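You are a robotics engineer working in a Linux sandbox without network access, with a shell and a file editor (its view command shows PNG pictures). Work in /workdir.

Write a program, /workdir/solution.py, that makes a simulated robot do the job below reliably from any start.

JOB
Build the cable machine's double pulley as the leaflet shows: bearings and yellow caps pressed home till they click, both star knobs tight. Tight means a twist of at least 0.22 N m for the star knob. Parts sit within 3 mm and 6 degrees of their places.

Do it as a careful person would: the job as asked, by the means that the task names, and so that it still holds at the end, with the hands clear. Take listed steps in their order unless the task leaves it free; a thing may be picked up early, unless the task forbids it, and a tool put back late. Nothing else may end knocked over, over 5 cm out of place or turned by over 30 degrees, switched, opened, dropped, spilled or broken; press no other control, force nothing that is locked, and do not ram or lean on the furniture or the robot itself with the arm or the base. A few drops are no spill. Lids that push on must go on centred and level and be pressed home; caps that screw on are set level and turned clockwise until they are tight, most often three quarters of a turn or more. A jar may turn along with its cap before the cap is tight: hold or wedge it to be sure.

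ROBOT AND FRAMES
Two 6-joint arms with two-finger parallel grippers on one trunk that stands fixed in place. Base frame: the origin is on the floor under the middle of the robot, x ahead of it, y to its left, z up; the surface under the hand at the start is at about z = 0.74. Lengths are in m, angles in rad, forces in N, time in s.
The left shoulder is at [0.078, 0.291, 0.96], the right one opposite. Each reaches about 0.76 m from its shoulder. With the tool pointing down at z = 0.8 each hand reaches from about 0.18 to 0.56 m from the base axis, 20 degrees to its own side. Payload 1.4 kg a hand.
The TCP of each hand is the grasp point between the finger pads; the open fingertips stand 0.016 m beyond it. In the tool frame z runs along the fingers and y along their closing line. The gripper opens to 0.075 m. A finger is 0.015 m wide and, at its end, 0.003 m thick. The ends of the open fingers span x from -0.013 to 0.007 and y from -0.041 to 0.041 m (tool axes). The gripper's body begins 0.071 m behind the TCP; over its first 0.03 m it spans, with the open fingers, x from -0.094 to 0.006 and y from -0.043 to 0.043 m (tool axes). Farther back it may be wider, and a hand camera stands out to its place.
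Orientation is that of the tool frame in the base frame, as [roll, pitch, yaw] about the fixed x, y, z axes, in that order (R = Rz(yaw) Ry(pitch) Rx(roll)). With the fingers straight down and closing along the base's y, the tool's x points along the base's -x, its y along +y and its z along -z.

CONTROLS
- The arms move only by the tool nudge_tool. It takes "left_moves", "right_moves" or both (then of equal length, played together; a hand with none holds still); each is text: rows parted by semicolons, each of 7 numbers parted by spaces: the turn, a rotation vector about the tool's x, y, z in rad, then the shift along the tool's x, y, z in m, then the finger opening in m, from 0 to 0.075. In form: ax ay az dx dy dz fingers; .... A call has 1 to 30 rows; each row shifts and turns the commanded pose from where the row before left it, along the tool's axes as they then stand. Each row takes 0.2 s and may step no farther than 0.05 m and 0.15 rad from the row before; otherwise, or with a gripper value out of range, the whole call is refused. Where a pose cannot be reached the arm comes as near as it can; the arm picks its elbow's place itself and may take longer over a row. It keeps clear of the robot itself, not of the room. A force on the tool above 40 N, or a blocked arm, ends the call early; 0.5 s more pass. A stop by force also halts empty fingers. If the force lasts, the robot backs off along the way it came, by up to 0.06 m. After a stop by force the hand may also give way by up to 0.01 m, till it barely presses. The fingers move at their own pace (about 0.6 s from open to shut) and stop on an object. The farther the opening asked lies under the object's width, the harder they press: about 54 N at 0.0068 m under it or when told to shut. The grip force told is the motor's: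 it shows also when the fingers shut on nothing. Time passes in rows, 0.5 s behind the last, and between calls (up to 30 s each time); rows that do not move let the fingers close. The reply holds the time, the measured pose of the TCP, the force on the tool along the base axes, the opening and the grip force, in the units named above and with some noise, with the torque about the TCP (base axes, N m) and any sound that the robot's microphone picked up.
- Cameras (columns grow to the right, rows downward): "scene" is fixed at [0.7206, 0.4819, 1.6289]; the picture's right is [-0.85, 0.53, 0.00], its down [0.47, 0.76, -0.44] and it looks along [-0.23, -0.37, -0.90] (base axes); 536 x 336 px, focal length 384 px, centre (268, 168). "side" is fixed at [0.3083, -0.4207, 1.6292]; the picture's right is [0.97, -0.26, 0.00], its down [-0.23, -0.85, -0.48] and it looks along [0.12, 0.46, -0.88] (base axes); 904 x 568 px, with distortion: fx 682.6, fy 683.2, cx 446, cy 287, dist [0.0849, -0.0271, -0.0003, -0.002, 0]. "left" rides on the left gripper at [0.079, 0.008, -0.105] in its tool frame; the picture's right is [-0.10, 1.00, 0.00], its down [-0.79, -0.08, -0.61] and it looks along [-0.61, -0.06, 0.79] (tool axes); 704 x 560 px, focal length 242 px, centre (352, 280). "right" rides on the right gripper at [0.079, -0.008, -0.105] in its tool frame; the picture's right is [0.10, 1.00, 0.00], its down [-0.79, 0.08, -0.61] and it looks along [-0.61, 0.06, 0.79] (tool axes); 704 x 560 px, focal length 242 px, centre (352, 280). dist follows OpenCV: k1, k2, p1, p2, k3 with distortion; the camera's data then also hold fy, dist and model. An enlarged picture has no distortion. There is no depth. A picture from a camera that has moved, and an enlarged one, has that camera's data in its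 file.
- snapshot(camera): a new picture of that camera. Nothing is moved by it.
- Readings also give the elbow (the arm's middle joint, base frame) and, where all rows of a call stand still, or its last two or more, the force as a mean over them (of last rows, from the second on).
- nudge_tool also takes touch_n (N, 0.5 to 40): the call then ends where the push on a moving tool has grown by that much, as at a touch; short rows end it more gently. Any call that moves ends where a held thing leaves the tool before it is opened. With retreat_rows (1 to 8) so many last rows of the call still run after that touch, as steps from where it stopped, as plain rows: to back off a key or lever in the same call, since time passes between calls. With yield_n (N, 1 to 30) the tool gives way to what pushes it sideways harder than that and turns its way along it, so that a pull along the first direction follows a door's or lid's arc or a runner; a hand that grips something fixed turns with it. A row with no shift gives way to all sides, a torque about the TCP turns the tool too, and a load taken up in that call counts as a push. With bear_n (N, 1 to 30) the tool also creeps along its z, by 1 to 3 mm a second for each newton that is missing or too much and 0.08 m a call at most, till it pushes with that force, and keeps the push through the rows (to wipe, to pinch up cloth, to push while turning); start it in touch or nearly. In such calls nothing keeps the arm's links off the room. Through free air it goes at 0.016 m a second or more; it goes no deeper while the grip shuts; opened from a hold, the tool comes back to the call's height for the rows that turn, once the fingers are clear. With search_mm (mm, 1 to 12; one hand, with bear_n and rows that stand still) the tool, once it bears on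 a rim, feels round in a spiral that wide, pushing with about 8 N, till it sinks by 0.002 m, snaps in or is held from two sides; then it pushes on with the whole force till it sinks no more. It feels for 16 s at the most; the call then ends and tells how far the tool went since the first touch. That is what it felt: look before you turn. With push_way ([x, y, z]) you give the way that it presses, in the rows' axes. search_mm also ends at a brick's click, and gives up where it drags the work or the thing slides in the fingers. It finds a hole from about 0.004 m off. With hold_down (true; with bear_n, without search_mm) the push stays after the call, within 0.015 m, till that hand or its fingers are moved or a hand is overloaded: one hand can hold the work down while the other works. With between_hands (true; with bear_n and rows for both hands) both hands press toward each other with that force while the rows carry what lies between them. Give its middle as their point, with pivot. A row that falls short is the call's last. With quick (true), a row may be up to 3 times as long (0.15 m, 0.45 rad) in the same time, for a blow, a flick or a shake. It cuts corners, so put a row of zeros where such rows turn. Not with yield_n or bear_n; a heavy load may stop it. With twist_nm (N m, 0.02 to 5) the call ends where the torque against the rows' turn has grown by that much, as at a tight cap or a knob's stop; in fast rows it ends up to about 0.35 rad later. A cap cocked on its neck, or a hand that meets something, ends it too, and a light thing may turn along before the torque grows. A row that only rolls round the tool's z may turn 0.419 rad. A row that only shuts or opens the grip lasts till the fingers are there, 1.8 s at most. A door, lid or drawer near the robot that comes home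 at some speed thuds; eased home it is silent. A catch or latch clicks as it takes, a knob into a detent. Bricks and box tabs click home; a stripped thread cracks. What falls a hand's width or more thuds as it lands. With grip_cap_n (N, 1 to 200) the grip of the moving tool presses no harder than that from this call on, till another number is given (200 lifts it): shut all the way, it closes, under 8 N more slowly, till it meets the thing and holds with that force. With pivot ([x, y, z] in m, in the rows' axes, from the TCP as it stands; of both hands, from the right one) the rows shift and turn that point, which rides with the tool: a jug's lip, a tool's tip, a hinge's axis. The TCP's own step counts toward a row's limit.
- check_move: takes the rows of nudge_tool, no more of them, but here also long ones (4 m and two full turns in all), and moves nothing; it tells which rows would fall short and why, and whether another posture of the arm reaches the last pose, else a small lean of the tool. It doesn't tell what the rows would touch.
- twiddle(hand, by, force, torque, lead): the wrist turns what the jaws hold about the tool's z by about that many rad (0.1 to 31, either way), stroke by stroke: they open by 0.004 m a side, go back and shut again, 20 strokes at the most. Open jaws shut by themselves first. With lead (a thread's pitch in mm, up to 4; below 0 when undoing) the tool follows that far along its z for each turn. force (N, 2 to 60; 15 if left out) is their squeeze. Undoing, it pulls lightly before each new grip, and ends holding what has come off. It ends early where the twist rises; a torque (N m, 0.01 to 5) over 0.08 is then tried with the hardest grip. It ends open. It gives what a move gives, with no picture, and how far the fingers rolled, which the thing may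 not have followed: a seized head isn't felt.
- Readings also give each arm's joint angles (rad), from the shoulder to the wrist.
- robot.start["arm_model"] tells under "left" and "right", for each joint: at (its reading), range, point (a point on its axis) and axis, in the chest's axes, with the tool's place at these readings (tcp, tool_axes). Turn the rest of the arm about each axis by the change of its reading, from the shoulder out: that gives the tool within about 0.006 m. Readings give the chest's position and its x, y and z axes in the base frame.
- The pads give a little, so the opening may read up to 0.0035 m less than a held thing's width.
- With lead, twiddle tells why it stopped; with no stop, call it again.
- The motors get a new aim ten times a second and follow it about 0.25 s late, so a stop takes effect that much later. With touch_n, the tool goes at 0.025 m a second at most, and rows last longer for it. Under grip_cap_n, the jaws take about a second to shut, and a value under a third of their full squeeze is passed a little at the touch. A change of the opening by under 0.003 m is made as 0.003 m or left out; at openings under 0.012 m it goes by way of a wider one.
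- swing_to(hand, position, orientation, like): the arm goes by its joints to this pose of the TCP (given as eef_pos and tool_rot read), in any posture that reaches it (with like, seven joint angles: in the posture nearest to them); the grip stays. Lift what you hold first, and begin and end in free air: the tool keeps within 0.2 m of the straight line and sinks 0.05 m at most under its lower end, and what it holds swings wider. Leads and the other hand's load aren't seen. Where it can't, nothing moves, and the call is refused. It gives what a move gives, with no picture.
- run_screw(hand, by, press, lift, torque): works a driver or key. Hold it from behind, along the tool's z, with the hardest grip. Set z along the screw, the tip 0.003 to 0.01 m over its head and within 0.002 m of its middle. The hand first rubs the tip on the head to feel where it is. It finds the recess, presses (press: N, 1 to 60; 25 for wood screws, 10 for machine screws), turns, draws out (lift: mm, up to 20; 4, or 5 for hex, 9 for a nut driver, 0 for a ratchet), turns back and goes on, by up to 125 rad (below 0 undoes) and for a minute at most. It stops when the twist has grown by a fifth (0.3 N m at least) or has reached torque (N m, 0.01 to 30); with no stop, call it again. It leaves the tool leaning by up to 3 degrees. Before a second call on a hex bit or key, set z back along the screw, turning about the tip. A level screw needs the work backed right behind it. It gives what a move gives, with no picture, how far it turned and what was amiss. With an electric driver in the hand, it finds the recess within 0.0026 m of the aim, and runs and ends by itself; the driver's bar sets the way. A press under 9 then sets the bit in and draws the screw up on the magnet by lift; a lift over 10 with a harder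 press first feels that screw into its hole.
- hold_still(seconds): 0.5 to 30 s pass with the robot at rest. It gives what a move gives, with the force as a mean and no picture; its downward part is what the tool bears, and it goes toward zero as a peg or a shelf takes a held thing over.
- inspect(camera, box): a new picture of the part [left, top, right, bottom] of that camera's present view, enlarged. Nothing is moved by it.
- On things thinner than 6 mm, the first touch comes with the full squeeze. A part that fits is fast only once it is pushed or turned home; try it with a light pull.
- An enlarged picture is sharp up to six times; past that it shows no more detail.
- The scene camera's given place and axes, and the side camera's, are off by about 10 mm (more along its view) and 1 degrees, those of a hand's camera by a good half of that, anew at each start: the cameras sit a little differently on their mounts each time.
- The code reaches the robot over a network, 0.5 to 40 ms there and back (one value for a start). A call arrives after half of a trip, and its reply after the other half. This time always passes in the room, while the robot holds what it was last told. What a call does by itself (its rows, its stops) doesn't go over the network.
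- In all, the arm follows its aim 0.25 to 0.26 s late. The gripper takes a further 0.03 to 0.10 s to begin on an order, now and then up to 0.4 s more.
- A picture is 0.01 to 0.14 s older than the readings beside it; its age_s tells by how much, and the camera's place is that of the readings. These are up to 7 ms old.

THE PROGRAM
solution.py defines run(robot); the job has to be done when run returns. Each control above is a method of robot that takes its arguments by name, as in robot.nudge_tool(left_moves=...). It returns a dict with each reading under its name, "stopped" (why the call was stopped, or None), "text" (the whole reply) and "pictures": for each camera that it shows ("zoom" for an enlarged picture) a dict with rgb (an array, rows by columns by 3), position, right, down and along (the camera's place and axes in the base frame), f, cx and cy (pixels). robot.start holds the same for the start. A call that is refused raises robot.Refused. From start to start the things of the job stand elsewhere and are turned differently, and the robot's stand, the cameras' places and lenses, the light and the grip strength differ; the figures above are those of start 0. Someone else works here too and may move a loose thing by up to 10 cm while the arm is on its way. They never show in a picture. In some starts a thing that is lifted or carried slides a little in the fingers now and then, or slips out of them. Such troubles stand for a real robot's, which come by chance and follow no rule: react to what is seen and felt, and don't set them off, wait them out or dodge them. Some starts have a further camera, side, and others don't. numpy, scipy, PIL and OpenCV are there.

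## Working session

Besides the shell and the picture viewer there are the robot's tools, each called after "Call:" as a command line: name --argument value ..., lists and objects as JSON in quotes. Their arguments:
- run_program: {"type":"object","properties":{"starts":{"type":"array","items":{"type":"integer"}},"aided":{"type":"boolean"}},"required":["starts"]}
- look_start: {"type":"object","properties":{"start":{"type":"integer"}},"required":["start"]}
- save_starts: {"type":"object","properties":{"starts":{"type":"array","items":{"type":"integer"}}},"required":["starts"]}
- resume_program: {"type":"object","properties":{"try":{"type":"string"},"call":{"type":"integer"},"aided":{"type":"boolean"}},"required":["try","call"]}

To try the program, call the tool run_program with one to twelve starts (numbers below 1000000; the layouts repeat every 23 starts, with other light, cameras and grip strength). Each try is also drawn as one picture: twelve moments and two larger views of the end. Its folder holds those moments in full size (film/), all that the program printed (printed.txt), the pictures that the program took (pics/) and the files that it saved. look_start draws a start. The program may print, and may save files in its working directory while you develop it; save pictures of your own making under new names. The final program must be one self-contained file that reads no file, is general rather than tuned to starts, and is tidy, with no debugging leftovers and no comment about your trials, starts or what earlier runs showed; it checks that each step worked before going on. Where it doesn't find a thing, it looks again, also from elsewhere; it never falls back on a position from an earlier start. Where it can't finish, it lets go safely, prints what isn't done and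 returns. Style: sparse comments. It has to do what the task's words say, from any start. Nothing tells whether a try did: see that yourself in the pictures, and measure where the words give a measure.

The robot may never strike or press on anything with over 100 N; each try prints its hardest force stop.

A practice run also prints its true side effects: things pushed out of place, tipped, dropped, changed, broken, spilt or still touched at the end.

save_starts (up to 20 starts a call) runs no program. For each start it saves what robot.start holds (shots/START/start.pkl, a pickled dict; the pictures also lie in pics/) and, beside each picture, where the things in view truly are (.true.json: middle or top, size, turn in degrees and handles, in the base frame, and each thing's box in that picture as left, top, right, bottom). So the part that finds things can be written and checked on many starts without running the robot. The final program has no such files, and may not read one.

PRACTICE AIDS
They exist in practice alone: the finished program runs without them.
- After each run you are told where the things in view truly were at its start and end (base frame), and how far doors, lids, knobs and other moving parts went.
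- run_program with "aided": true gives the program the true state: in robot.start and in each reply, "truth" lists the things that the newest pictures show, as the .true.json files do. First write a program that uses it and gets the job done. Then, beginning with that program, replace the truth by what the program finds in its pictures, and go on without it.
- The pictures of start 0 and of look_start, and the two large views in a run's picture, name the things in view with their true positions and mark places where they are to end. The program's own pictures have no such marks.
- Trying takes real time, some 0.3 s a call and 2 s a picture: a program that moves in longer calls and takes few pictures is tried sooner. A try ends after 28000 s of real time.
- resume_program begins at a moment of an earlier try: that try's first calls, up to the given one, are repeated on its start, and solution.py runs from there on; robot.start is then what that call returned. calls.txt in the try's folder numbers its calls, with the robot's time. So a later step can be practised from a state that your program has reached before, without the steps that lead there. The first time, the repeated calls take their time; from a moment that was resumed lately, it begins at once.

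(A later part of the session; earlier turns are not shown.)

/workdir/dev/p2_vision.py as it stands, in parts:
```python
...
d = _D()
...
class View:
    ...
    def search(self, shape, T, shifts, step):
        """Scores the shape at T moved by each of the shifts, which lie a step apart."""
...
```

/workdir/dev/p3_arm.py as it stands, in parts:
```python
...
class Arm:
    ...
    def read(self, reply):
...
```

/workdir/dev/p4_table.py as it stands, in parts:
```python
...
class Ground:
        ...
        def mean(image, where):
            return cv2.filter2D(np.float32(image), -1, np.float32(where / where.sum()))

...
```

```bash
cd /workdir/dev; cat > st1.py <<'E'
import re,glob,sys,numpy as np,collections
np.set_printoptions(precision=2,suppress=True,linewidth=170)
V=lambda s:[np.array(x.split(),float) for x in re.findall(r'\[([-\d. ]+)\]',s)]
R=collections.defaultdict(list)
for f in sorted(glob.glob('/workdir/runs/%s_start*/out.txt'%sys.argv[1])):
    L=open(f).read().split('\n')
    for i,l in enumerate(L):
        if ' THREAD ' in l:
            kind=re.search(r'THREAD (\D+) ',l).group(1).strip(' -');l1=V(L[i-1])[0][3:] if 'load' in L[i-1] else np.zeros(3)
            at=next(V(x)[0] for x in L[i::-1] if ' at [' in x and 'blocked' not in x)
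            l2=al=dp=None;nf=0;nb=0;first=None
            for m in L[i+1:]:
                if 'load' in m and l2 is None: l2=V(m)[0][3:]
                if 'aligned' in m and al is None: al=V(m)[-1]
                if 'dipped' in m and dp is None: dp=V(m)[0]
                if 'felt' in m: nf+=1
                if 'blocked [' in m: nb+=1
                if 'sunk' in m and first is None: first=V(m)[0]
                if 'mounted' in m or 'FAILED' in m: break
            if dp is not None: R[kind].append((f.split('/')[-2][4:],at,l1,l2,al,dp,nf,nb,first))
for k,r in R.items():
    A=lambda j:np.array([x[j] for x in r if x[j] is not None])
    print(k,len(r),'at',A(1).mean(0),A(1).std(0),'l1',A(2).mean(0),A(2).std(0),'l2',A(3).mean(0),A(3).std(0),'\n   dip',A(5).mean(0),A(5).std(0),'feels',np.bincount(A(6)),'blocks',np.bincount(A(7)),'first sunk',A(8).mean(0)[:2],A(8).std(0)[:2])
    if k in sys.argv[2:]:
        for x in r: print('     ',*x)
E
python3 st1.py 019 cap "star knob"
```

```text
spacer 48 at [-3.2  -0.16  0.25] [1.   1.64 0.58] l1 [-0.03  0.05  0.32] [0.42 0.08 0.52] l2 [ 0.18  0.04 -0.3 ] [0.31 0.07 0.57] 
   dip [-0.1   0.08 -2.25] [0.94 0.74 1.93] feels [13 32  0  2  0  0  0  0  0  0  1] blocks [45  2  0  1] first sunk [-0.01  0.22] [0.78 0.61]
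sheave 24 at [-2.14 -0.46  2.18] [1.79 1.36 1.43] l1 [-0.    0.02 -0.31] [0.39 0.1  0.24] l2 [ 0.09  0.01 -0.  ] [0.51 0.13 0.21] 
   dip [-0.08  0.05 -2.83] [0.52 0.71 1.45] feels [ 9 15] blocks [24] first sunk [-0.17  0.16] [0.69 0.61]
bearing 24 at [-2.73 -0.3   1.3 ] [0.6  1.32 0.71] l1 [-0.33 -0.03  0.36] [0.42 0.12 0.7 ] l2 [-0.1  -0.01  0.04] [0.33 0.06 0.39] 
   dip [-0.05  0.12 -2.77] [0.45 0.58 1.3 ] feels [ 0  7 17] blocks [24] first sunk [-0.16 -0.  ] [0.63 0.64]
sleeve 36 at [-2.55  0.08 23.32] [0.98 1.52 1.66] l1 [-0.7  -0.03  0.67] [0.54 0.21 0.49] l2 [ 0.06  0.   -0.08] [0.09 0.09 0.17] 
   dip [ 0.06  0.13 -2.41] [0.5  0.54 0.92] feels [ 4 32] blocks [36] first sunk [ 0.02 -0.03] [0.76 0.53]
cover plate 10 at [0.72 0.22 0.82] [3.46 0.37 0.34] l1 [-0.21  0.04  0.27] [0.59 0.08 0.18] l2 [-0.01 -0.07 -0.06] [0.07 0.06 0.07] 
   dip [-0.02  0.35 -2.57] [0.72 0.69 1.81] feels [3 5 2] blocks [10] first sunk [0.01 0.24] [0.7  0.96]
star knob 18 at [-2.84  0.63 13.52] [1.19 1.66 1.45] l1 [ 0.7  -0.14 -0.92] [0.31 0.15 0.36] l2 [ 0.18  0.01 -0.27] [0.11 0.05 0.18] 
   dip [-0.37  0.26 -2.48] [0.75 0.49 1.6 ] feels [5 9 0 3 0 0 0 0 0 0 1] blocks [15  2  0  1] first sunk [-0.81  0.17] [0.99 0.49]
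      start0 [-2.   0.4 15.2] [ 0.8 -0.2 -1.3] [ 0.1 -0.1 -0.2] [ 1.3 -0.7  2.7] [ 0.2  0.5 -0.6] 3 1 [-0.4  0.4  8. ]
      start0 [-3.8 -0.8 12.4] [ 0.8 -0.2 -1.4] [ 0.1 -0.  -0.2] [ 0.8 -0.6  3.4] [-0.5  0.  -1.1] 1 0 [-0.3  0.5  8.3]
      start1 [-3.8  0.5 12.3] [ 0.6 -0.2 -1.2] [ 0.3 -0.  -0.3] [ 1.2 -0.2  3.5] [-1.3  0.5 -3.9] 0 0 [-0.7 -0.3  8.3]
      start1 [-3.2  0.5 15.6] [ 0.7 -0.4 -0.4] [ 0.  0. -0.] [1.  0.1 2.4] [-0.4  0.5 -1.9] 1 0 [-0.8  0.3  8.7]
      start10 [-2.6  0.  14.2] [ 0.4  0.1 -1.2] [ 0.1  0.1 -0.1] [ 1.  -0.2  1.5] [-1.3  0.6 -3.7] 0 0 [-0.1  0.4  8.3]
      start10 [-1.7  4.1 12.6] [ 1.2 -0.  -0.7] [ 0.2  0.1 -0.4] [-0.3 -1.   1.9] [-0.1 -0.3  0.6] 10 3 [0.1 1.3 8.5]
      start11 [-3.3  0.3 13.4] [ 0.7 -0.1 -1.1] [ 0.3  0.  -0.3] [-1.2  0.6  3. ] [ 1.  -0.1 -1.7] 1 0 [ 0.4 -0.9  8.2]
      start2 [-1.7  3.8 12. ] [ 0.5 -0.1 -0.9] [ 0.3  0.  -0.5] [0.7 1.6 2.6] [0.5 0.6 0.2] 3 1 [-1.8 -0.6  9.2]
      start2 [-2.5  1.3 15.5] [ 1.2 -0.3 -0.5] [ 0.2 -0.  -0.3] [-0.7  0.5  2.1] [ 1.2  0.1 -4.1] 0 0 [-0.  -0.4  8.2]
      start3 [-3.6  0.7 12.9] [ 0.5 -0.  -1. ] [ 0.4 -0.  -0.4] [ 0.9 -0.8  2.1] [-0.8  0.3 -3.2] 1 0 [-0.3  0.3  7.9]
      start3 [-1.9  3.2 13.1] [ 0.2  0.  -0.6] [ 0.3  0.  -0.7] [-0.7 -1.   2.2] [ 0.3  1.3 -4. ] 0 0 [0.3 0.7 8.9]
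      start4 [-4.5  0.1 12.5] [ 1.   0.1 -1.6] [ 0.1  0.  -0.2] [1.5 0.7 3.1] [-1.1 -0.8 -3.5] 1 0 [-1.8  0.1  7.8]
      start4 [-1.   0.6 16.5] [ 0.5 -0.2 -1.2] [ 0.3 -0.1 -0.5] [-0.3  0.2  1. ] [-0.1 -0.6 -0.6] 3 0 [-3.9  0.   8.8]
      start5 [-3.9  0.9 12.1] [ 0.2 -0.  -0.4] [ 0. -0. -0.] [ 0.3 -1.1  1.6] [-0.4  0.6 -3.2] 1 0 [-1.3  0.2  8.6]
      start7 [-3.7 -0.1 12.9] [ 0.6 -0.4 -1.2] [ 0.2 -0.  -0.2] [ 1.3 -1.1  2.5] [-1.3  0.6 -5.3] 0 0 [-0.8  0.3  8.6]
      start7 [-0.1 -3.1 15.6] [ 1.3 -0.2 -0.7] [ 0.2  0.  -0.2] [ 1.3 -0.8  3.5] [-0.6  0.  -2.2] 1 0 [-0.6  0.4  8.3]
      start8 [-4.4 -0.1 11.9] [ 0.5 -0.2 -0.5] [ 0.1  0.1 -0.1] [ 1.1 -0.9  2.8] [-1.1  0.7 -3.2] 1 0 [-1.1  0.5  8.1]
      start8 [-3.4 -1.  12.7] [ 0.9 -0.2 -0.6] [ 0.1  0.  -0.2] [ 1.3 -0.8  3.4] [-0.9  0.2 -3.2] 1 0 [-1.5 -0.1  8.2]
cap 25 at [-2.57 -0.74  2.92] [1.08 1.53 1.15] l1 [-0.08 -0.05  0.02] [0.38 0.1  0.38] l2 [ 0.82 -0.05 -1.2 ] [0.65 0.13 0.92] 
   dip [ 0.47 -0.19 -0.51] [1.09 0.72 1.91] feels [ 1 14  1  1  1  0  0  0  0  3  3  0  0  0  0  0  0  0  1] blocks [17  1  2  4  0  0  1] first sunk [ 0.56 -0.14] [2.81 1.68]
      start0 [-1.9  0.3  5. ] [ 0.2 -0.1 -0.6] [ 1.5 -0.2 -2.3] [ 0.9 -1.3  1.1] [ 1.5 -1.3  0.9] 3 0 [ 6.3 -6.8  1.8]
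      start0 [-0.7 -0.7  5. ] [-0.  -0.   0.2] [ 1.3 -0.2 -2. ] [ 0.6 -1.1  2. ] [ 0.7 -1.2  1.2] 9 3 [-1.7  0.7  3.1]
      start0 [-2.6 -1.9  1.9] [-0.7 -0.1  0.2] [ 1.5 -0.2 -2.3] [ 0.6 -0.4  0.8] [ 0.4 -0.3  0.4] 1 0 [-0.6  0.4  2.9]
      start1 [-3.7 -0.2  2.1] [-0.  -0.1 -0.3] [ 1.1 -0.1 -1.7] [ 1.4 -0.1  2.7] [0.8 0.3 0.6] 9 2 [7.8 3.9 3.4]
      start1 [-2.4 -0.9  2.2] [-0.6 -0.1  0.8] [ 1.2 -0.  -1.7] [ 4.7 -0.5  4.6] [ 4.2 -1.3  4.2] 18 6 None
      start1 [-4.   3.3  1.7] [-0.6 -0.   0.2] [ 0.2  0.  -0.2] [-0.7 -1.2  3.2] [ 0.   0.5 -1.9] 1 0 [-1.2 -0.5  0.7]
      start1 [ 0.  -2.8  2.8] [ 1.  -0.  -1.1] [-0.1 -0.   0.3] [ 1.  -0.2  2.9] [-0.5  0.3 -1.7] 1 0 [-0.  -0.4  1.5]
      start10 [-1.7  3.   2.6] [ 0.1 -0.1  0.1] [ 0.  -0.  -0.1] [-0.6 -1.3  3.3] [ 0.8  0.5 -2.9] 1 0 [0.  0.4 0.9]
      start10 [-4.7  0.5  1.6] [ 0.2 -0.1  0.1] [ 1.3  0.3 -1.9] [-1.  -1.2  3.6] [ 0.1  0.1 -0.7] 1 0 [0.2 0.4 2.1]
      start10 [-2.6 -0.5  2.4] [-0.4 -0.1  0.3] [ 1.1  0.2 -1.5] [-0.1 -1.6  3.2] [ 0.6  0.6 -1.9] 1 0 [ 0.5 -0.1  1.8]
      start2 [-3.  -1.4  3.1] [-0.3  0.   0.4] [ 0.  0. -0.] [-1.1  0.3  3.4] [ 0.2  0.3 -0.8] 1 0 [-1.2  0.1  1.4]
      start2 [-2.9 -0.3  1.5] [ 0.4 -0.2 -0. ] [ 0.8 -0.  -1.3] [-1.7  0.7  3.2] [ 0.3  0.2 -1.2] 1 0 [-0.  -0.5  2.4]
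      start2 [-2.4 -0.5  2.2] [ 0.3 -0.  -0.4] [ 1.1 -0.1 -1.7] [-1.4  0.6  2.4] [-0.4  0.5  0.7] 10 3 [ 1.6 -0.1  2.8]
      start3 [-2.2  0.2  5. ] [-0.4  0.  -0.1] [ 1.7 -0.2 -2.2] [ 0.5 -0.6  1.1] [ 0.2 -0.5  0.4] 4 1 [-3.2 -0.4  2.2]
      start3 [-2.3 -1.3  3.6] [-0.3  0.1  0.4] [ 2.2 -0.2 -3. ] [ 1.  -0.5  1.6] [ 0.8 -0.6  1.2] 10 3 [-1.4  0.4  2.5]
      start3 [-2.  -4.   3.1] [-0.2  0.2  0.1] [-0.2 -0.   0.3] [ 0.8 -0.1  2.8] [-0.5  0.3 -1.5] 1 0 [ 1.6 -0.4  1. ]
      start4 [-3.7 -1.   3.3] [-0.6 -0.2  0.3] [ 0.1  0.  -0.1] [-0.4  0.5  1.5] [ 0.6 -0.5 -1.8] 1 0 [-1.3 -0.1  1.2]
      start4 [-3.9 -0.3  2.7] [-0.4 -0.2 -0. ] [ 1.3  0.  -1.2] [-0.3  0.7  0.8] [ 0.5 -0.6 -3.2] 1 0 [-0.1  0.3  1.7]
      start4 [-3.6 -1.9  4.7] [ 0.1 -0.1  0.2] [-0.2  0.1  0.2] [1.1 0.5 2.9] [-0.3 -0.4 -1.2] 2 0 [ 0.6 -0.2  0.4]
      start7 [-1.2 -1.1  3.4] [ 0.1 -0.1 -0.2] [ 1.1 -0.2 -1.7] [ 0.4 -0.9  1.7] [-0.4  0.4 -0.5] 1 0 [-1.2  0.1  2.5]
      start7 [-2.3 -2.9  1.7] [ 0.  -0.  -0.1] [ 1.  -0.2 -1.5] [ 1.  -0.4  2.4] [-0.8  0.4 -3.8] 0 0 [-0.4  0.5  2. ]
      start7 [-4.  -1.6  1.2] [-0.2 -0.2  0.3] [ 0.1  0.  -0.2] [ 0.8 -0.7  2.4] [ 0.   0.4 -1.7] 1 0 [ 0.9 -0.5  1.4]
      start8 [-2.  -0.5  2.3] [0.  0.1 0.1] [ 0.9 -0.1 -1.4] [ 1.8 -0.   1.3] [ 1.7 -0.3  0.9] 9 2 [ 8.1 -1.3  1. ]
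      start8 [-2.6 -0.8  3.7] [ 0.2 -0.  -0.5] [ 0.9 -0.1 -1.4] [ 2.4 -2.2  4.4] [ 2.4 -2.3  3.7] 10 3 [-1.6  1.4  5.8]
      start8 [-1.8 -1.1  4.3] [0.2 0.  0.1] [ 0.7 -0.1 -1.3] [ 0.  -0.7  1.1] [-1.2 -0.3 -2.1] 1 0 [-0.3 -0.7  2.1]
```

```bash
cd /workdir/runs; ls 019_start2 | grep -v '^v[0-9]' | head -40; cat 019_start2/printed.txt | head; for s in 2 3 10 4; do echo "=== $s"; awk '/CHECKPOINT 12/{f=1} /CHECKPOINT 14/{f=0} f' 019_start$s/out.txt | grep -v "plate \|slab\|cand\|SURVEY\| at \[\|grip w" | awk '/twist/{ if ($3+0>0.3 && $6+0<0.1) next } {print}' | cut -c1-150 | sed -n '/SCREW/,$p' | head -70; done | cut -c1-140 | head -150
```

```text
calls.txt
cp0046.pkl
cp0106.pkl
cp0148.pkl
cp0177.pkl
cp0214.pkl
cp0270.pkl
cp0324.pkl
cp0357.pkl
cp0390.pkl
cp0431.pkl
cp0470.pkl
cp0507.pkl
cp0566.pkl
cp0885.pkl
cp0915.pkl
cp1197.pkl
cp1247.pkl
cp1314.pkl
film
film.png
log.pkl
out.txt
pics
printed.txt
solution.py
The double pulley is built.
=== 2
609/117 SCREW left [   6.     -150.8995   39.1005]
613/118 mounted star knob q 0.74 n 79 [-0.3 -0.2 7.8] [1.3 0.9 1000.0]
631/119 mounted star knob q 0.73 n 82 [-0.2 -0.2 7.3] [1.3 0.8 1000.0]
640/119   twist 0.149 of 0.159: 0.00 [-0.33 -0.07  0.08  2.   -1.8   2.1 ] [-0.1 -2.2 7.2]
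645/120 mounted star knob q 0.72 n 81 [-0.2 -0.2 6.2] [0.0 2.1 1000.0]
655/120   twist 0.162 of 0.173: 0.02 [-0.38 -0.14  0.11  2.2  -2.2   0.7 ] [-1.4 -0.6 6.0]
660/121 mounted star knob q 0.77 n 85 [-0.3 -0.3 5.5] [1.9 2.6 1000.0]
669/121   twist 0.170 of 0.181: 0.00 [-0.26 -0.09  0.08  1.7  -1.2   1.1 ] [-1.9 -0.3 5.3]
674/122 mounted star knob q 0.73 n 81 [-0.2 -0.3 5.0] [0.3 0.3 1000.0]
691/122   twist 0.161 of 0.176: -0.02 [-0.13 -0.01  0.06  3.2  -2.9  -0.2 ] [-1.3 -0.8 4.7]
696/123 mounted star knob q 0.71 n 79 [-0.3 -0.3 4.1] [0.4 1.1 1000.0]
706/123   twist 0.171 of 0.185: 0.00 [ 0.16  0.12  0.08  3.4  -3.9   0.2 ] [-0.7 -1.0 3.7]
711/124 mounted star knob q 0.72 n 81 [-0.2 -0.3 3.4] [0.9 0.1 1000.0]
724/124   twist 0.173 of 0.184: -0.02 [ 0.23  0.17  0.06  2.8  -4.9   0.9 ] [-0.6 -1.0 3.0]
729/125 mounted star knob q 0.75 n 84 [-0.2 -0.3 2.7] [0.8 2.3 1000.0]
740/125   twist 0.168 of 0.187: -0.01 [ 0.14  0.19  0.07  3.7  -3.9   0.1 ] [-0.0 -0.8 2.3]
745/126 mounted star knob q 0.78 n 87 [-0.3 -0.3 1.9] [-0.4 1.5 1000.0]
753/126   twist 0.192 of 0.200: -0.01 [ 0.02 -0.09  0.07  3.9  -1.6   8.3 ] [1.3 -0.2 1.5]
754/126   twist 0.190 of 0.200: 0.02 [-0.05  0.05  0.1   4.2  -0.8   6.8 ] [1.4 -0.6 1.5]
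755/126   twist 0.192 of 0.200: 0.01 [-0.05  0.04  0.09  3.8  -2.1   8.  ] [1.4 -0.8 1.3]
756/126   twist 0.194 of 0.200: -0.03 [ 0.09  0.18  0.05  5.1  -1.6   8.8 ] [1.2 -1.0 1.4]
757/126   twist 0.189 of 0.200: 0.00 [ 0.1   0.06  0.08  3.9  -2.    7.9 ] [0.9 -1.4 1.1]
758/126   twist 0.184 of 0.200: -0.01 [ 0.   -0.02  0.07  2.6  -2.9   7.4 ] [-0.9 -1.2 0.9]
759/126   twist 0.182 of 0.200: -0.01 [ 0.11  0.06  0.07  2.   -3.1   7.7 ] [-1.1 -1.5 0.8]
760/126   twist 0.048 of 0.056: -0.04 [ 0.27  0.21  0.04  3.   -3.7   7.8 ] [-1.3 -1.4 0.7]
765/127 mounted star knob q 0.77 n 86 [-0.3 -0.3 1.3] [1.6 0.8 1000.0]
770/127   twist 0.193 of 0.200: -0.01 [-0.07  0.08  0.07 -1.9   2.8   8.8 ] [-0.2 -0.2 0.3]
771/127   twist 0.195 of 0.200: -0.01 [-0.16 -0.09  0.07 -4.2   4.6   9.2 ] [0.0 -0.1 0.2]
772/127   twist 0.192 of 0.200: 0.03 [-0.21 -0.06  0.11 -2.3   4.1   8.1 ] [0.5 -0.2 0.0]
773/127   twist 0.192 of 0.200: -0.02 [-0.21 -0.07  0.06 -3.2   5.3   5.6 ] [0.8 0.1 0.2]
774/127   twist 0.192 of 0.200: 0.02 [-0.2   0.09  0.1   1.3   1.5   8.1 ] [0.9 -0.3 -0.1]
775/127   twist 0.189 of 0.200: -0.01 [-0.07  0.12  0.07  3.9  -0.2  10.  ] [1.5 -0.1 0.3]
776/127   twist 0.192 of 0.200: 0.00 [-0.16  0.22  0.08  4.5  -0.9   9.1 ] [1.7 -0.0 0.2]
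777/127   twist 0.191 of 0.200: -0.01 [-0.06  0.17  0.07  3.5  -1.7   8.7 ] [1.8 0.1 0.2]
778/127   twist 0.195 of 0.200: 0.04 [-0.06  0.27  0.12  4.6  -1.6   8.6 ] [2.3 0.1 0.3]
779/127   twist 0.195 of 0.200: -0.02 [-0.03  0.32  0.06  4.3  -0.5   7.9 ] [2.5 -0.1 0.2]
780/127   twist 0.192 of 0.200: -0.01 [ 0.03  0.3   0.07  5.6  -2.4   7.8 ] [2.6 -0.6 -0.2]
781/127   twist 0.196 of 0.200: -0.03 [ 0.09  0.27  0.05  5.1  -1.9   7.4 ] [2.6 -1.2 -0.2]
782/127   twist 0.184 of 0.200: -0.01 [ 0.06  0.11  0.07  4.1  -2.2   7.3 ] [2.2 -1.2 -0.3]
783/127   twist 0.187 of 0.200: 0.02 [ 0.07  0.07  0.1   2.7  -1.7   7.9 ] [0.4 -1.4 -0.6]
784/127   twist 0.188 of 0.200: 0.00 [ 0.13  0.08  0.08  4.   -3.3   7.4 ] [0.3 -1.8 -0.7]
785/127   twist 0.196 of 0.200: -0.02 [ 0.35  0.08  0.06  2.6  -3.8   6.5 ] [0.2 -2.5 -0.9]
786/127   twist 0.063 of 0.075: -0.05 [-0.07 -0.12  0.03  0.3  -2.5  10.1 ] [0.1 -2.5 -1.3]
791/128 mounted star knob q 0.72 n 81 [-0.3 -0.3 0.5] [2.1 -1.3 1000.0]
804/128   twist 0.193 of 0.200: 0.01 [-0.16 -0.08  0.09 -3.6   4.8   8.3 ] [-0.3 0.0 -0.4]
805/128   twist 0.190 of 0.200: 0.02 [-0.23  0.01  0.1  -2.7   4.8   8.8 ] [0.1 0.2 -0.6]
806/128   twist 0.193 of 0.200: 0.00 [-0.27 -0.05  0.08 -3.1   4.3   9.3 ] [0.3 0.2 -0.8]
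807/128   twist 0.192 of 0.200: -0.02 [-0.35  0.1   0.06 -2.6   5.4   3.7 ] [0.7 0.6 -0.6]
808/128   twist 0.192 of 0.200: 0.02 [-0.14  0.06  0.1   2.9   0.   10.4 ] [0.8 -0.1 -0.7]
809/128   twist 0.193 of 0.200: -0.06 [-0.15  0.1   0.02  4.4  -0.7   9.  ] [1.2 0.2 -0.4]
810/128   twist 0.192 of 0.200: 0.03 [-0.15  0.17  0.11  5.2  -1.    8.9 ] [1.6 0.3 -0.6]
811/128   twist 0.194 of 0.200: 0.00 [-0.07  0.23  0.08  5.3  -1.4   8.8 ] [2.1 0.2 -0.8]
812/128   twist 0.189 of 0.200: 0.01 [ 0.    0.23  0.09  4.3  -1.5   8.9 ] [2.3 0.2 -0.9]
813/128   twist 0.192 of 0.200: -0.01 [ 0.03  0.41  0.07  5.   -1.9   8.2 ] [2.5 0.2 -0.9]
814/128   twist 0.192 of 0.200: 0.01 [ 0.04  0.27  0.09  4.4  -1.3   7.9 ] [2.7 0.1 -1.1]
815/128   twist 0.191 of 0.200: 0.00 [ 0.11  0.17  0.08  4.3  -1.5   8.3 ] [2.4 -0.1 -1.0]
816/128   twist 0.184 of 0.200: -0.04 [ 0.07  0.13  0.04  3.6  -2.3   8.1 ] [2.4 -0.4 -1.4]
817/128   twist 0.185 of 0.200: -0.02 [ 0.23  0.23  0.06  4.3  -3.9   7.2 ] [0.6 -0.7 -1.4]
818/128   twist 0.191 of 0.200: 0.03 [ 0.12  0.08  0.11  2.6  -3.1   8.2 ] [0.2 -1.0 -1.5]
819/128   twist 0.187 of 0.200: 0.03 [-0.01 -0.11  0.11  2.5  -2.6   7.6 ] [0.2 -1.5 -1.7]
820/128   twist 0.084 of 0.098: -0.02 [ 0.11  0.02  0.06  2.9  -3.8   6.2 ] [0.1 -1.6 -1.7]
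825/129 mounted star knob q 0.77 n 81 [-0.3 -0.3 -0.4] [-1.5 -0.9 1000.0]
832/129   twist 0.195 of 0.200: 0.01 [-0.3  -0.06  0.09 -3.    4.2   8.9 ] [-0.3 -0.1 -1.3]
833/129   twist 0.194 of 0.200: 0.05 [-0.25 -0.11  0.13 -2.9   4.2   8.2 ] [-0.0 -0.0 -1.5]
834/129   twist 0.192 of 0.200: -0.01 [-0.2   0.07  0.07  0.    2.4   5.6 ] [-0.1 -0.1 -1.3]
835/129   twist 0.191 of 0.200: 0.05 [-0.15 -0.03  0.13  2.5   0.2  10.2 ] [-0.0 -0.2 -1.3]
836/129   twist 0.189 of 0.200: 0.02 [-0.11  0.15  0.1   5.6  -0.1   8.  ] [0.2 0.1 -1.1]
837/129   twist 0.187 of 0.200: -0.02 [-0.21  0.19  0.06  5.1  -0.4   8.6 ] [0.5 0.2 -1.2]
838/129   twist 0.189 of 0.200: 0.02 [-0.17  0.13  0.1   3.7   0.4   7.8 ] [0.7 0.3 -1.3]
839/129   twist 0.188 of 0.200: 0.03 [-0.08  0.23  0.11  4.6  -1.3   8.8 ] [0.8 0.4 -1.6]
=== 3
601/120 SCREW right [  6.     -57.8636 132.1364]
605/121 mounted star knob q 0.69 n 77 [0.0 -0.3 8.1] [0.7 4.5 1000.0]
619/122 mounted star knob q 0.59 n 65 [-0.0 0.0 7.2] [-2.6 4.7 1000.0]
629/122   twist 0.148 of 0.152: 0.04 [-0.29  0.3   0.12  5.3   5.7   2.3 ] [-3.5 0.2 5.5]
634/123 mounted star knob q 0.61 n 68 [-0.0 0.0 6.5] [-3.0 7.1 1000.0]
643/123   twist 0.139 of 0.139: 0.03 [-0.23  0.36  0.11  5.3   4.5   2.  ] [-2.8 0.8 4.8]
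648/124 mounted star knob q 0.57 n 63 [0.3 -0.2 5.9] [-4.1 4.5 1000.0]
658/124   twist 0.140 of 0.148: 0.04 [-0.08  0.06  0.12  2.9   4.2   1.2 ] [-1.3 2.6 4.4]
663/125 mounted star knob q 0.51 n 57 [-0.0 -0.0 4.9] [-6.7 5.3 1000.0]
672/125   twist 0.132 of 0.136: 0.03 [-0.21  0.19  0.11  4.5   4.5   1.2 ] [-3.3 1.1 3.4]
677/126 mounted star knob q 0.62 n 69 [-0.0 0.0 4.2] [-6.3 8.1 999.9]
691/126   twist 0.130 of 0.131: 0.01 [-0.24  0.03  0.09  4.7   4.3   0.8 ] [-4.2 0.2 2.8]
696/127 mounted star knob q 0.65 n 72 [-0.1 0.0 3.4] [-5.2 4.2 1000.0]
706/127   twist 0.142 of 0.150: -0.01 [-0.19 -0.02  0.07  3.3   3.9   0.8 ] [-4.5 -0.6 1.9]
711/128 mounted star knob q 0.59 n 65 [0.0 -0.0 2.8] [-3.6 5.5 1000.0]
723/128   twist 0.129 of 0.141: 0.01 [ 0.19 -0.25  0.09  3.1   3.8  -0.6 ] [-3.9 -0.2 1.2]
728/129 mounted star knob q 0.62 n 70 [0.0 0.1 2.3] [-2.0 3.2 1000.0]
740/129   twist 0.172 of 0.178: 0.00 [-0.07  0.13  0.08  3.1   4.3   1.1 ] [-3.8 -0.6 0.5]
744/130 mounted star knob q 0.62 n 69 [-0.1 0.0 1.1] [-7.7 5.4 1000.0]
749/130   twist 0.195 of 0.200: 0.01 [-0.14  0.18  0.09 -2.8  -1.7   9.8 ] [-0.6 -0.2 -0.8]
750/130   twist 0.194 of 0.200: -0.03 [-0.17  0.17  0.05 -2.4  -1.4  10.6 ] [-0.5 -0.6 -1.1]
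751/130   twist 0.196 of 0.200: 0.05 [-0.08  0.21  0.13 -1.5  -2.7  11.1 ] [-0.6 -0.9 -1.1]
752/130   twist 0.192 of 0.200: -0.01 [ 0.03  0.12  0.07 -2.3  -2.5   9.8 ] [-0.6 -1.5 -1.4]
753/130   twist 0.195 of 0.200: 0.00 [-0.04  0.05  0.08 -2.1  -3.2   9.7 ] [-1.0 -1.9 -1.3]
754/130   twist 0.198 of 0.200: 0.04 [-0.11  0.    0.12 -0.1   1.5   7.9 ] [-1.2 -2.3 -1.0]
755/130   twist 0.198 of 0.200: 0.00 [-0.05 -0.1   0.08 -0.4   1.9   8.4 ] [-1.6 -2.7 -1.0]
756/130   twist 0.195 of 0.200: -0.03 [ 0.06 -0.04  0.05  2.    3.7   7.9 ] [-2.2 -2.8 -0.8]
757/130   twist 0.200 of 0.200: 0.05 [-0.13  0.12  0.13  3.8   4.6   8.2 ] [-2.4 -3.1 -1.0]
758/130   twist 0.200 of 0.200: -0.01 [-0.12 -0.08  0.07  1.3   4.7   8.3 ] [-2.8 -3.2 -1.1]
759/130   twist 0.198 of 0.200: -0.02 [-0.13  0.07  0.06  3.5   4.6   8.7 ] [-3.3 -3.4 -1.1]
760/130   twist 0.196 of 0.200: 0.00 [-0.03 -0.04  0.08  1.7   3.2   8.6 ] [-4.1 -3.0 -1.4]
761/130   twist 0.199 of 0.200: 0.00 [-0.07  0.04  0.08  3.3   4.2   7.8 ] [-4.3 -3.0 -1.5]
762/130   twist 0.196 of 0.200: 0.01 [-0.25  0.26  0.09  4.4   3.2   9.  ] [-4.6 -2.3 -1.5]
763/130   twist 0.199 of 0.200: -0.02 [-0.24  0.22  0.06  2.9   4.4   8.2 ] [-4.6 -1.3 -1.6]
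764/130   twist 0.173 of 0.176: 0.02 [ 0.06 -0.05  0.1   1.8   0.6   7.7 ] [-4.4 0.3 -1.5]
769/131 mounted star knob q 0.64 n 71 [-0.1 0.0 0.5] [-7.9 6.3 999.9]
773/131   twist 0.198 of 0.200: 0.02 [-0.18  0.27  0.1  -1.2  -0.7   9.7 ] [-0.5 -0.1 -1.6]
774/131   twist 0.194 of 0.200: -0.01 [-0.14  0.11  0.07 -2.4  -1.4  11.2 ] [-0.7 -0.3 -1.8]
775/131   twist 0.198 of 0.200: -0.02 [-0.16  0.21  0.06 -3.   -2.    9.2 ] [-0.6 -0.6 -2.0]
776/131   twist 0.199 of 0.200: 0.02 [-0.01  0.25  0.1  -1.8  -2.2   9.8 ] [-1.1 -0.8 -1.9]
777/131   twist 0.199 of 0.200: 0.00 [-0.12  0.15  0.08 -2.5  -1.6   9.2 ] [-1.2 -1.1 -2.1]
778/131   twist 0.198 of 0.200: 0.01 [-0.06  0.04  0.09 -0.9  -0.1   5.3 ] [-1.0 -1.6 -1.9]
779/131   twist 0.196 of 0.200: 0.01 [-0.01 -0.1   0.09  0.1   2.    9.6 ] [-1.5 -1.7 -2.1]
780/131   twist 0.201 of 0.200: 0.02 [-0.1   0.11  0.1   3.2   4.5  12.3 ] [-2.0 -1.5 -2.3]
781/131   twist 0.197 of 0.200: 0.03 [-0.15  0.    0.11  3.4   5.7   7.8 ] [-2.2 -1.7 -1.7]
782/131   twist 0.197 of 0.200: -0.02 [-0.1  -0.08  0.06  1.3   4.2   8.4 ] [-2.5 -1.8 -1.8]
783/131   twist 0.202 of 0.200: 0.01 [0.01 0.11 0.09 2.6  3.9  8.3 ] [-2.8 -1.7 -1.9]
784/131   twist 0.197 of 0.200: 0.03 [-0.02 -0.05  0.11  2.3   4.4   8.1 ] [-3.6 -1.6 -2.0]
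785/131   twist 0.196 of 0.200: 0.04 [-0.26  0.11  0.12  2.    5.7   8.2 ] [-3.7 -1.2 -2.2]
786/131   twist 0.198 of 0.200: -0.02 [-0.26  0.27  0.06  4.4   4.5   8.7 ] [-3.9 -0.8 -2.3]
787/131   twist 0.194 of 0.200: 0.03 [-0.25  0.36  0.11  4.6   4.7   7.9 ] [-3.1 1.0 -2.6]
788/131   twist 0.176 of 0.177: 0.00 [ 0.05  0.09  0.08  2.7  -0.7   8.5 ] [-3.0 1.5 -2.8]
793/132 mounted star knob q 0.59 n 66 [-0.1 0.1 -0.3] [-7.0 3.4 1000.0]
798/132   twist 0.196 of 0.200: -0.04 [-0.24  0.41  0.04 -0.8  -1.8   8.8 ] [-1.0 -0.6 -2.0]
799/132   twist 0.198 of 0.200: 0.00 [-0.07  0.12  0.08 -2.1  -0.6   9.4 ] [-1.1 -1.0 -2.3]
800/132   twist 0.197 of 0.200: 0.02 [-0.16  0.3   0.1  -1.6  -3.   10.7 ] [-1.3 -1.3 -2.7]
801/132   twist 0.195 of 0.200: 0.01 [-0.11  0.22  0.09 -2.1  -1.8   9.2 ] [-1.4 -1.5 -2.8]
802/132   twist 0.195 of 0.200: 0.02 [-0.05  0.26  0.1  -2.3  -1.9  10.2 ] [-1.5 -1.9 -3.0]
803/132   twist 0.201 of 0.200: 0.02 [-0.09  0.15  0.1  -2.5  -1.4   9.9 ] [-1.7 -2.1 -3.2]
804/132   twist 0.198 of 0.200: 0.00 [ 0.03 -0.01  0.08 -0.3   1.    8.8 ] [-2.1 -2.4 -2.8]
805/132   twist 0.196 of 0.200: -0.02 [ 0.08  0.06  0.06  1.8   3.3  12.3 ] [-2.6 -2.3 -3.0]
806/132   twist 0.200 of 0.200: 0.01 [-0.13  0.09  0.09  3.5   5.5   8.6 ] [-2.7 -2.5 -2.8]
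807/132   twist 0.198 of 0.200: -0.03 [-0.07 -0.08  0.05  2.    4.    8.3 ] [-3.1 -2.9 -2.8]
808/132   twist 0.196 of 0.200: 0.03 [-0.23  0.07  0.11  2.3   5.2   8.9 ] [-3.4 -3.0 -2.9]
809/132   twist 0.201 of 0.200: 0.01 [-0.17  0.09  0.09  2.7   3.9   8.5 ] [-4.1 -2.8 -2.9]
810/132   twist 0.199 of 0.200: -0.01 [-0.22  0.15  0.07  3.4   5.2   8.2 ] [-4.6 -2.9 -3.0]
811/132   twist 0.198 of 0.200: 0.00 [-0.24  0.21  0.08  2.1   3.4   9.  ] [-4.9 -2.0 -3.0]
812/132   twist 0.196 of 0.200: -0.01 [-0.13  0.27  0.07  3.    2.4  11.3 ] [-4.3 -0.0 -3.8]
813/132   twist 0.164 of 0.163: 0.02 [-0.09  0.24  0.1   2.5   2.    9.6 ] [-3.8 0.5 -3.5]
818/133 mounted star knob q 0.41 n 45 [0.2 -0.3 -1.7] [-1.4 -0.9 1000.0]
=== 10
652/123 SCREW right [  6.     -62.9995 127.0005]
656/124 mounted star knob q 0.73 n 80 [-0.0 0.4 8.1] [-1.1 4.3 1000.0]
671/125 mounted star knob q 0.71 n 79 [-0.0 -0.0 8.0] [-3.5 5.3 1000.0]
680/125   twist 0.150 of 0.159: -0.01 [-0.05 -0.21  0.07  2.6   3.5   2.2 ] [-1.6 -0.5 6.9]
685/126 mounted star knob q 0.71 n 79 [-0.0 -0.1 7.1] [-4.0 4.6 1000.0]
696/126   twist 0.165 of 0.174: 0.01 [-0.18  0.16  0.09  3.3   3.    1.1 ] [-1.6 -0.8 5.6]
701/127 mounted star knob q 0.68 n 76 [-0.1 0.0 6.5] [-1.3 3.7 1000.0]
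```

```bash
cd /workdir/runs; for s in 0 1 2 3 4 5 7 8 10 11; do echo "=== $s"; awk '/twist/{ if ($6+0>0.09) printf "%s/%s:%s(%.2f,%s) ", $3,$5,$6,0,""; next} /FAILED|SCREW|CHECKPOINT 1[34]/{print ""; print}' 019_start$s/out.txt | sed 's/(0.00,)//g; s/::/:/g; s/0\.0*\([0-9]\)/.\1/g' | awk '/SCREW/{f=1} f' | sed '/CHECKPOINT 14/q' | grep -v '^$' | cut -c1-330; done; grep -n -i "knob" /workdir/runs/019_start2/calls.txt | head -3; ls /workdir /workdir/runs | head -60
```

```text
=== 0
712/135 SCREW right [  6.     -67.7004 122.2996]
.196/.200:.11 .64/.80:.18 .63/.80:.13 .62/.80:.12 .57/.80:.25 .51/.80:.26 .152/.200:.39 
945/149 CHECKPOINT 13 sim 1609 real 2724 cpu 83
978/157 SCREW right [  6.     -62.4412 127.5588]
.181/.200:.17 .57/.80:.24 .55/.80:.27 .48/.80:.29 .44/.80:.35 .44/.80:.40 
1266/171 CHECKPOINT 14 sim 2160 real 4102 cpu 93
=== 1
745/127 SCREW right [  6.    -54.197 135.803]
.190/.200:.18 .56/.80:.26 .60/.80:.26 .49/.80:.33 .58/.80:.34 .46/.80:.35 .55/.80:.31 .50/.80:.33 .46/.80:.35 
995/140 CHECKPOINT 13 sim 1607 real 2584 cpu 63
1032/147 SCREW right [ 12.     -39.0766 15.9234]
.170/.200:.26 .47/.80:.27 .40/.80:.33 .37/.80:.36 .37/.80:.35 .26/.80:.44 
1342/161 CHECKPOINT 14 sim 2203 real 4068 cpu 73
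=== 2
609/117 SCREW left [   6.     -15.8995   39.1005]
.179/.200:.12 .52/.80:.13 .51/.80:.18 .49/.80:.13 .47/.80:.21 .50/.80:.21 .44/.80:.20 .42/.80:.23 .38/.80:.27 
871/130 FAILED the star knob is not tight ['mount', 'screw']
891/133 SCREW right [  6.     -51.4731 138.5269]
.166/.200:.17 .160/.200:.22 .38/.80:.25 .35/.80:.31 .29/.80:.33 .27/.80:.36 .24/.80:.39 
915/135 CHECKPOINT 13 sim 1508 real 2688 cpu 42
957/142 SCREW right [  6.     -54.5009 135.4991]
.158/.200:.23 .47/.80:.20 .172/.200:.15 .137/.200:.48 
1197/156 CHECKPOINT 14 sim 2022 real 4042 cpu 52
=== 3
601/120 SCREW right [  6.     -57.8636 132.1364]
818/133 FAILED the star knob is not on its post ['mount', 'screw', 'height_on_post']
875/141 SCREW right [  6.     -58.0943 131.9057]
.183/.200:.11 .55/.80:.20 .49/.80:.23 .44/.80:.20 .43/.80:.25 .36/.80:.28 .34/.80:.28 .35/.80:.26 .44/.80:.20 
905/142 FAILED the star knob is not tight ['mount', 'screw']
922/145 SCREW right [  6.     -57.9231 132.0769]
.174/.200:.12 .136/.200:.42 
939/147 CHECKPOINT 13 sim 1601 real 2670 cpu 82
980/154 SCREW left [   6.    -155.598   34.402]
.189/.200:.22 .40/.80:.37 .40/.80:.45 
1236/168 CHECKPOINT 14 sim 2142 real 4022 cpu 91
=== 4
636/124 SCREW left [   6.     -155.2036   34.7964]
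.165/.200:.30 .40/.80:.24 .42/.80:.30 .35/.80:.34 .32/.80:.41 
863/138 CHECKPOINT 13 sim 1435 real 2534 cpu 53
926/147 SCREW right [  6.     -61.6127 128.3873]
.177/.200:.21 .53/.80:.20 .51/.80:.26 .45/.80:.28 .48/.80:.30 .54/.80:.23 .151/.200:.39 
1141/161 CHECKPOINT 14 sim 1982 real 3958 cpu 91
=== 5
668/132 SCREW left [   6.    -108.793   81.207]
.181/.200:.17 .62/.80:.24 .60/.80:.30 .50/.80:.35 .52/.80:.41 
887/145 CHECKPOINT 13 sim 1423 real 2444 cpu 52
891/146 FAILED the star knob is not where it was ['mount', 'fetch', 'pick', 'measure', 'see_thing']
956/159 CHECKPOINT 13 sim 1512 real 2544 cpu 73
956/159 FAILED no star knob can be fetched ['mount', 'fetch']
970/161 CHECKPOINT 13 sim 1525 real 2562 cpu 78
973/162 FAILED the star knob is not where it was ['mount', 'fetch', 'pick', 'measure', 'see_thing']
1022/169 CHECKPOINT 13 sim 1585 real 2632 cpu 92
1022/169 FAILED no star knob can be fetched ['mount', 'fetch']
1036/171 CHECKPOINT 13 sim 1598 real 2649 cpu 98
1041/173 FAILED the star knob is not where it was ['mount', 'fetch', 'pick', 'measure', 'see_thing']
1076/178 CHECKPOINT 13 sim 1647 real 2706 cpu 110
1081/179 FAILED the star knob is not where it was ['mount', 'fetch', 'bring', 'carry', 'pick', 'measure', 'see_thing']
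=== 7
657/126 SCREW right [  6.     -59.3043 13.6957]
.172/.200:.22 .48/.80:.20 .51/.80:.19 .61/.80:.14 .160/.200:.35 .33/.80:.35 .32/.80:.37 .26/.80:.41 
901/140 CHECKPOINT 13 sim 1457 real 2493 cpu 50
929/147 SCREW right [  6.    -51.949 138.051]
.177/.200:.14 .56/.80:.17 .58/.80:.24 .52/.80:.19 .60/.80:.16 .162/.200:.36 .45/.80:.37 .37/.80:.41 
1187/161 CHECKPOINT 14 sim 1972 real 3887 cpu 58
=== 8
709/132 SCREW right [  6.    -63.147 126.853]
.189/.200:.10 .186/.200:.15 .63/.80:.21 .57/.80:.24 .56/.80:.24 .47/.80:.31 .45/.80:.30 .44/.80:.35 .34/.80:.38 
959/146 CHECKPOINT 13 sim 1564 real 2622 cpu 80
996/154 SCREW right [  6.     -58.0129 131.9871]
.178/.200:.18 .49/.80:.26 .42/.80:.35 .34/.80:.42 
1224/168 CHECKPOINT 14 sim 2057 real 3985 cpu 90
=== 10
652/123 SCREW right [  6.     -62.9995 127.0005]
.178/.200:.14 .55/.80:.16 .50/.80:.20 .47/.80:.22 .51/.80:.17 .51/.80:.23 .52/.80:.15 .43/.80:.26 .60/.80:.13 
882/136 FAILED the star knob is not tight ['mount', 'screw']
899/139 SCREW left [   6.     -164.5533   25.4467]
.172/.200:.16 .154/.200:.31 .33/.80:.36 .26/.80:.37 .28/.80:.43 
922/141 CHECKPOINT 13 sim 1546 real 2603 cpu 66
1017/157 SCREW left [   6.    -154.278   35.722]
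.164/.200:.27 .43/.80:.26 .49/.80:.24 .54/.80:.18 .120/.200:.63 
1259/171 CHECKPOINT 14 sim 2174 real 4302 cpu 79
=== 11
687/129 SCREW right [  6.     -52.1138  92.8862]
960/148 FAILED no arm reaches the post of the star knob ['mount', 'hover']
988/152 FAILED no arm reaches the post of the star knob ['mount', 'hover']
1008/155 FAILED no arm reaches the post of the star knob ['mount', 'hover']
1028/158 FAILED no arm reaches the post of the star knob ['mount', 'hover']
1056/162 FAILED no arm reaches the post of the star knob ['mount', 'hover']
/workdir:
__pycache__
dev
dev_old1
ov.py
pics
runs
shots
solution.py
start0

/workdir/runs:
002_start0
003_start0
004_start0
004_start1
005_start0
005_start1
006_start0
006_start1
006_start2
007_start0
007_start2
008_start0
008_start1
009_start0
009_start2
010_start0
010_start2
011_start0
012_start0
012_start2
012_start5
012_start7
013_start0
014_start0
014_start2
014_start7
014_start8
015_start2
016_start0
016_start2
016_start5
016_start7
017_start5
018_start5
019_start0
019_start1
019_start10
019_start11
019_start2
019_start3
019_start4
019_start5
019_start6
019_start7
019_start8
019_start9
```

```bash
cd /workdir/dev; cat > st2.py <<'E'
import re,glob,sys,numpy as np
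V=lambda s:[np.array(x.split(),float) for x in re.findall(r'\[([-\d. ]+)\]',s)]
for f in sorted(glob.glob('/workdir/runs/%s_start*/out.txt'%sys.argv[1])):
    L=open(f).read().split('\n');out=[];tw=[]
    for i,l in enumerate(L):
        if 'twist' in l and ' of ' in l:
            m=re.search(r'twist (\S+) of (\S+): (\S+)',l);tw.append((*map(float,m.groups()),V(l)[0][5]))
        if ' plate ' in l and tw and 'cover' not in l:
            t=np.array(tw);hot=t[t[:,2]>.1]
            d=V(l)[0];mo=V(L[i+1])[0][2] if 'mounted' in L[i+1] else 99
            if len(hot) or abs(d[2])>40: print(f.split('/')[-2],l.split()[0],'hot turn %.2f max %.2f last %.2f F %.0f'%(hot[:,0].sum(),t[:,2].max(),t[-1,2],t[-1,3]),'plate turned %.3f moved'%(d[2]/1e3),d[3:5],'proud',mo)
            tw=[]
E
python3 st2.py 019
```

```text
019_start0 945/149 hot turn 0.65 max 0.39 last 0.39 F 14 plate turned 0.004 moved [-0.5 -1. ] proud -0.7
019_start0 1266/171 hot turn 0.43 max 0.40 last 0.40 F 19 plate turned 0.010 moved [-0.5  1.8] proud -1.1
019_start1 995/140 hot turn 0.61 max 0.35 last 0.35 F 13 plate turned -0.186 moved [ 5.9 -2.1] proud -0.3
019_start1 1342/161 hot turn 0.36 max 0.44 last 0.44 F 23 plate turned -0.004 moved [-0.1 -0.9] proud -1.2
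019_start10 896/138 hot turn 0.59 max 0.26 last 0.13 F 18 plate turned -0.002 moved [ 3.4 -4.3] proud 99
019_start10 922/141 hot turn 0.41 max 0.43 last 0.43 F 20 plate turned 0.002 moved [ 1.7 -0.3] proud -1.6
019_start10 1259/171 hot turn 0.43 max 0.63 last 0.63 F 17 plate turned -0.048 moved [-3.6  0.7] proud -1.9
019_start2 885/132 hot turn 0.55 max 0.27 last 0.27 F 13 plate turned 0.024 moved [ 3.4 -1.3] proud 99
019_start2 915/135 hot turn 0.48 max 0.39 last 0.39 F 19 plate turned 0.008 moved [-0.4  1.3] proud 0.6
019_start2 1185/155 hot turn 0.21 max 0.23 last 0.09 F 9 plate turned 0.004 moved [-1.7  1. ] proud -0.5
019_start2 1197/156 hot turn 0.31 max 0.48 last 0.48 F 12 plate turned -0.009 moved [ 0.6 -0.8] proud -0.2
019_start3 919/144 hot turn 0.52 max 0.28 last 0.20 F 15 plate turned -0.008 moved [ 2.5 -1.6] proud 99
019_start3 939/147 hot turn 0.31 max 0.42 last 0.42 F 14 plate turned -0.006 moved [-0.2  0.3] proud -1.3
019_start3 1236/168 hot turn 0.27 max 0.45 last 0.45 F 13 plate turned -0.095 moved [-3.4  0.3] proud 0.2
019_start4 863/138 hot turn 0.31 max 0.41 last 0.41 F 12 plate turned -0.002 moved [0.8 0.2] proud -0.7
019_start4 1141/161 hot turn 0.58 max 0.39 last 0.39 F 14 plate turned -0.006 moved [-0.1 -0.9] proud -0.5
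019_start5 887/145 hot turn 0.40 max 0.41 last 0.41 F 15 plate turned 0.006 moved [-0.6  0.3] proud -0.7
019_start7 901/140 hot turn 0.58 max 0.41 last 0.41 F 18 plate turned -0.009 moved [ 0.8 -2.2] proud -0.9
019_start7 1187/161 hot turn 0.65 max 0.41 last 0.41 F 12 plate turned 0.004 moved [-1.1 -0.4] proud -0.5
019_start8 959/146 hot turn 0.53 max 0.38 last 0.38 F 19 plate turned -0.004 moved [1.2 0.5] proud -1.1
019_start8 1224/168 hot turn 0.30 max 0.42 last 0.42 F 12 plate turned -0.005 moved [0.4 0.8] proud -1.1
```

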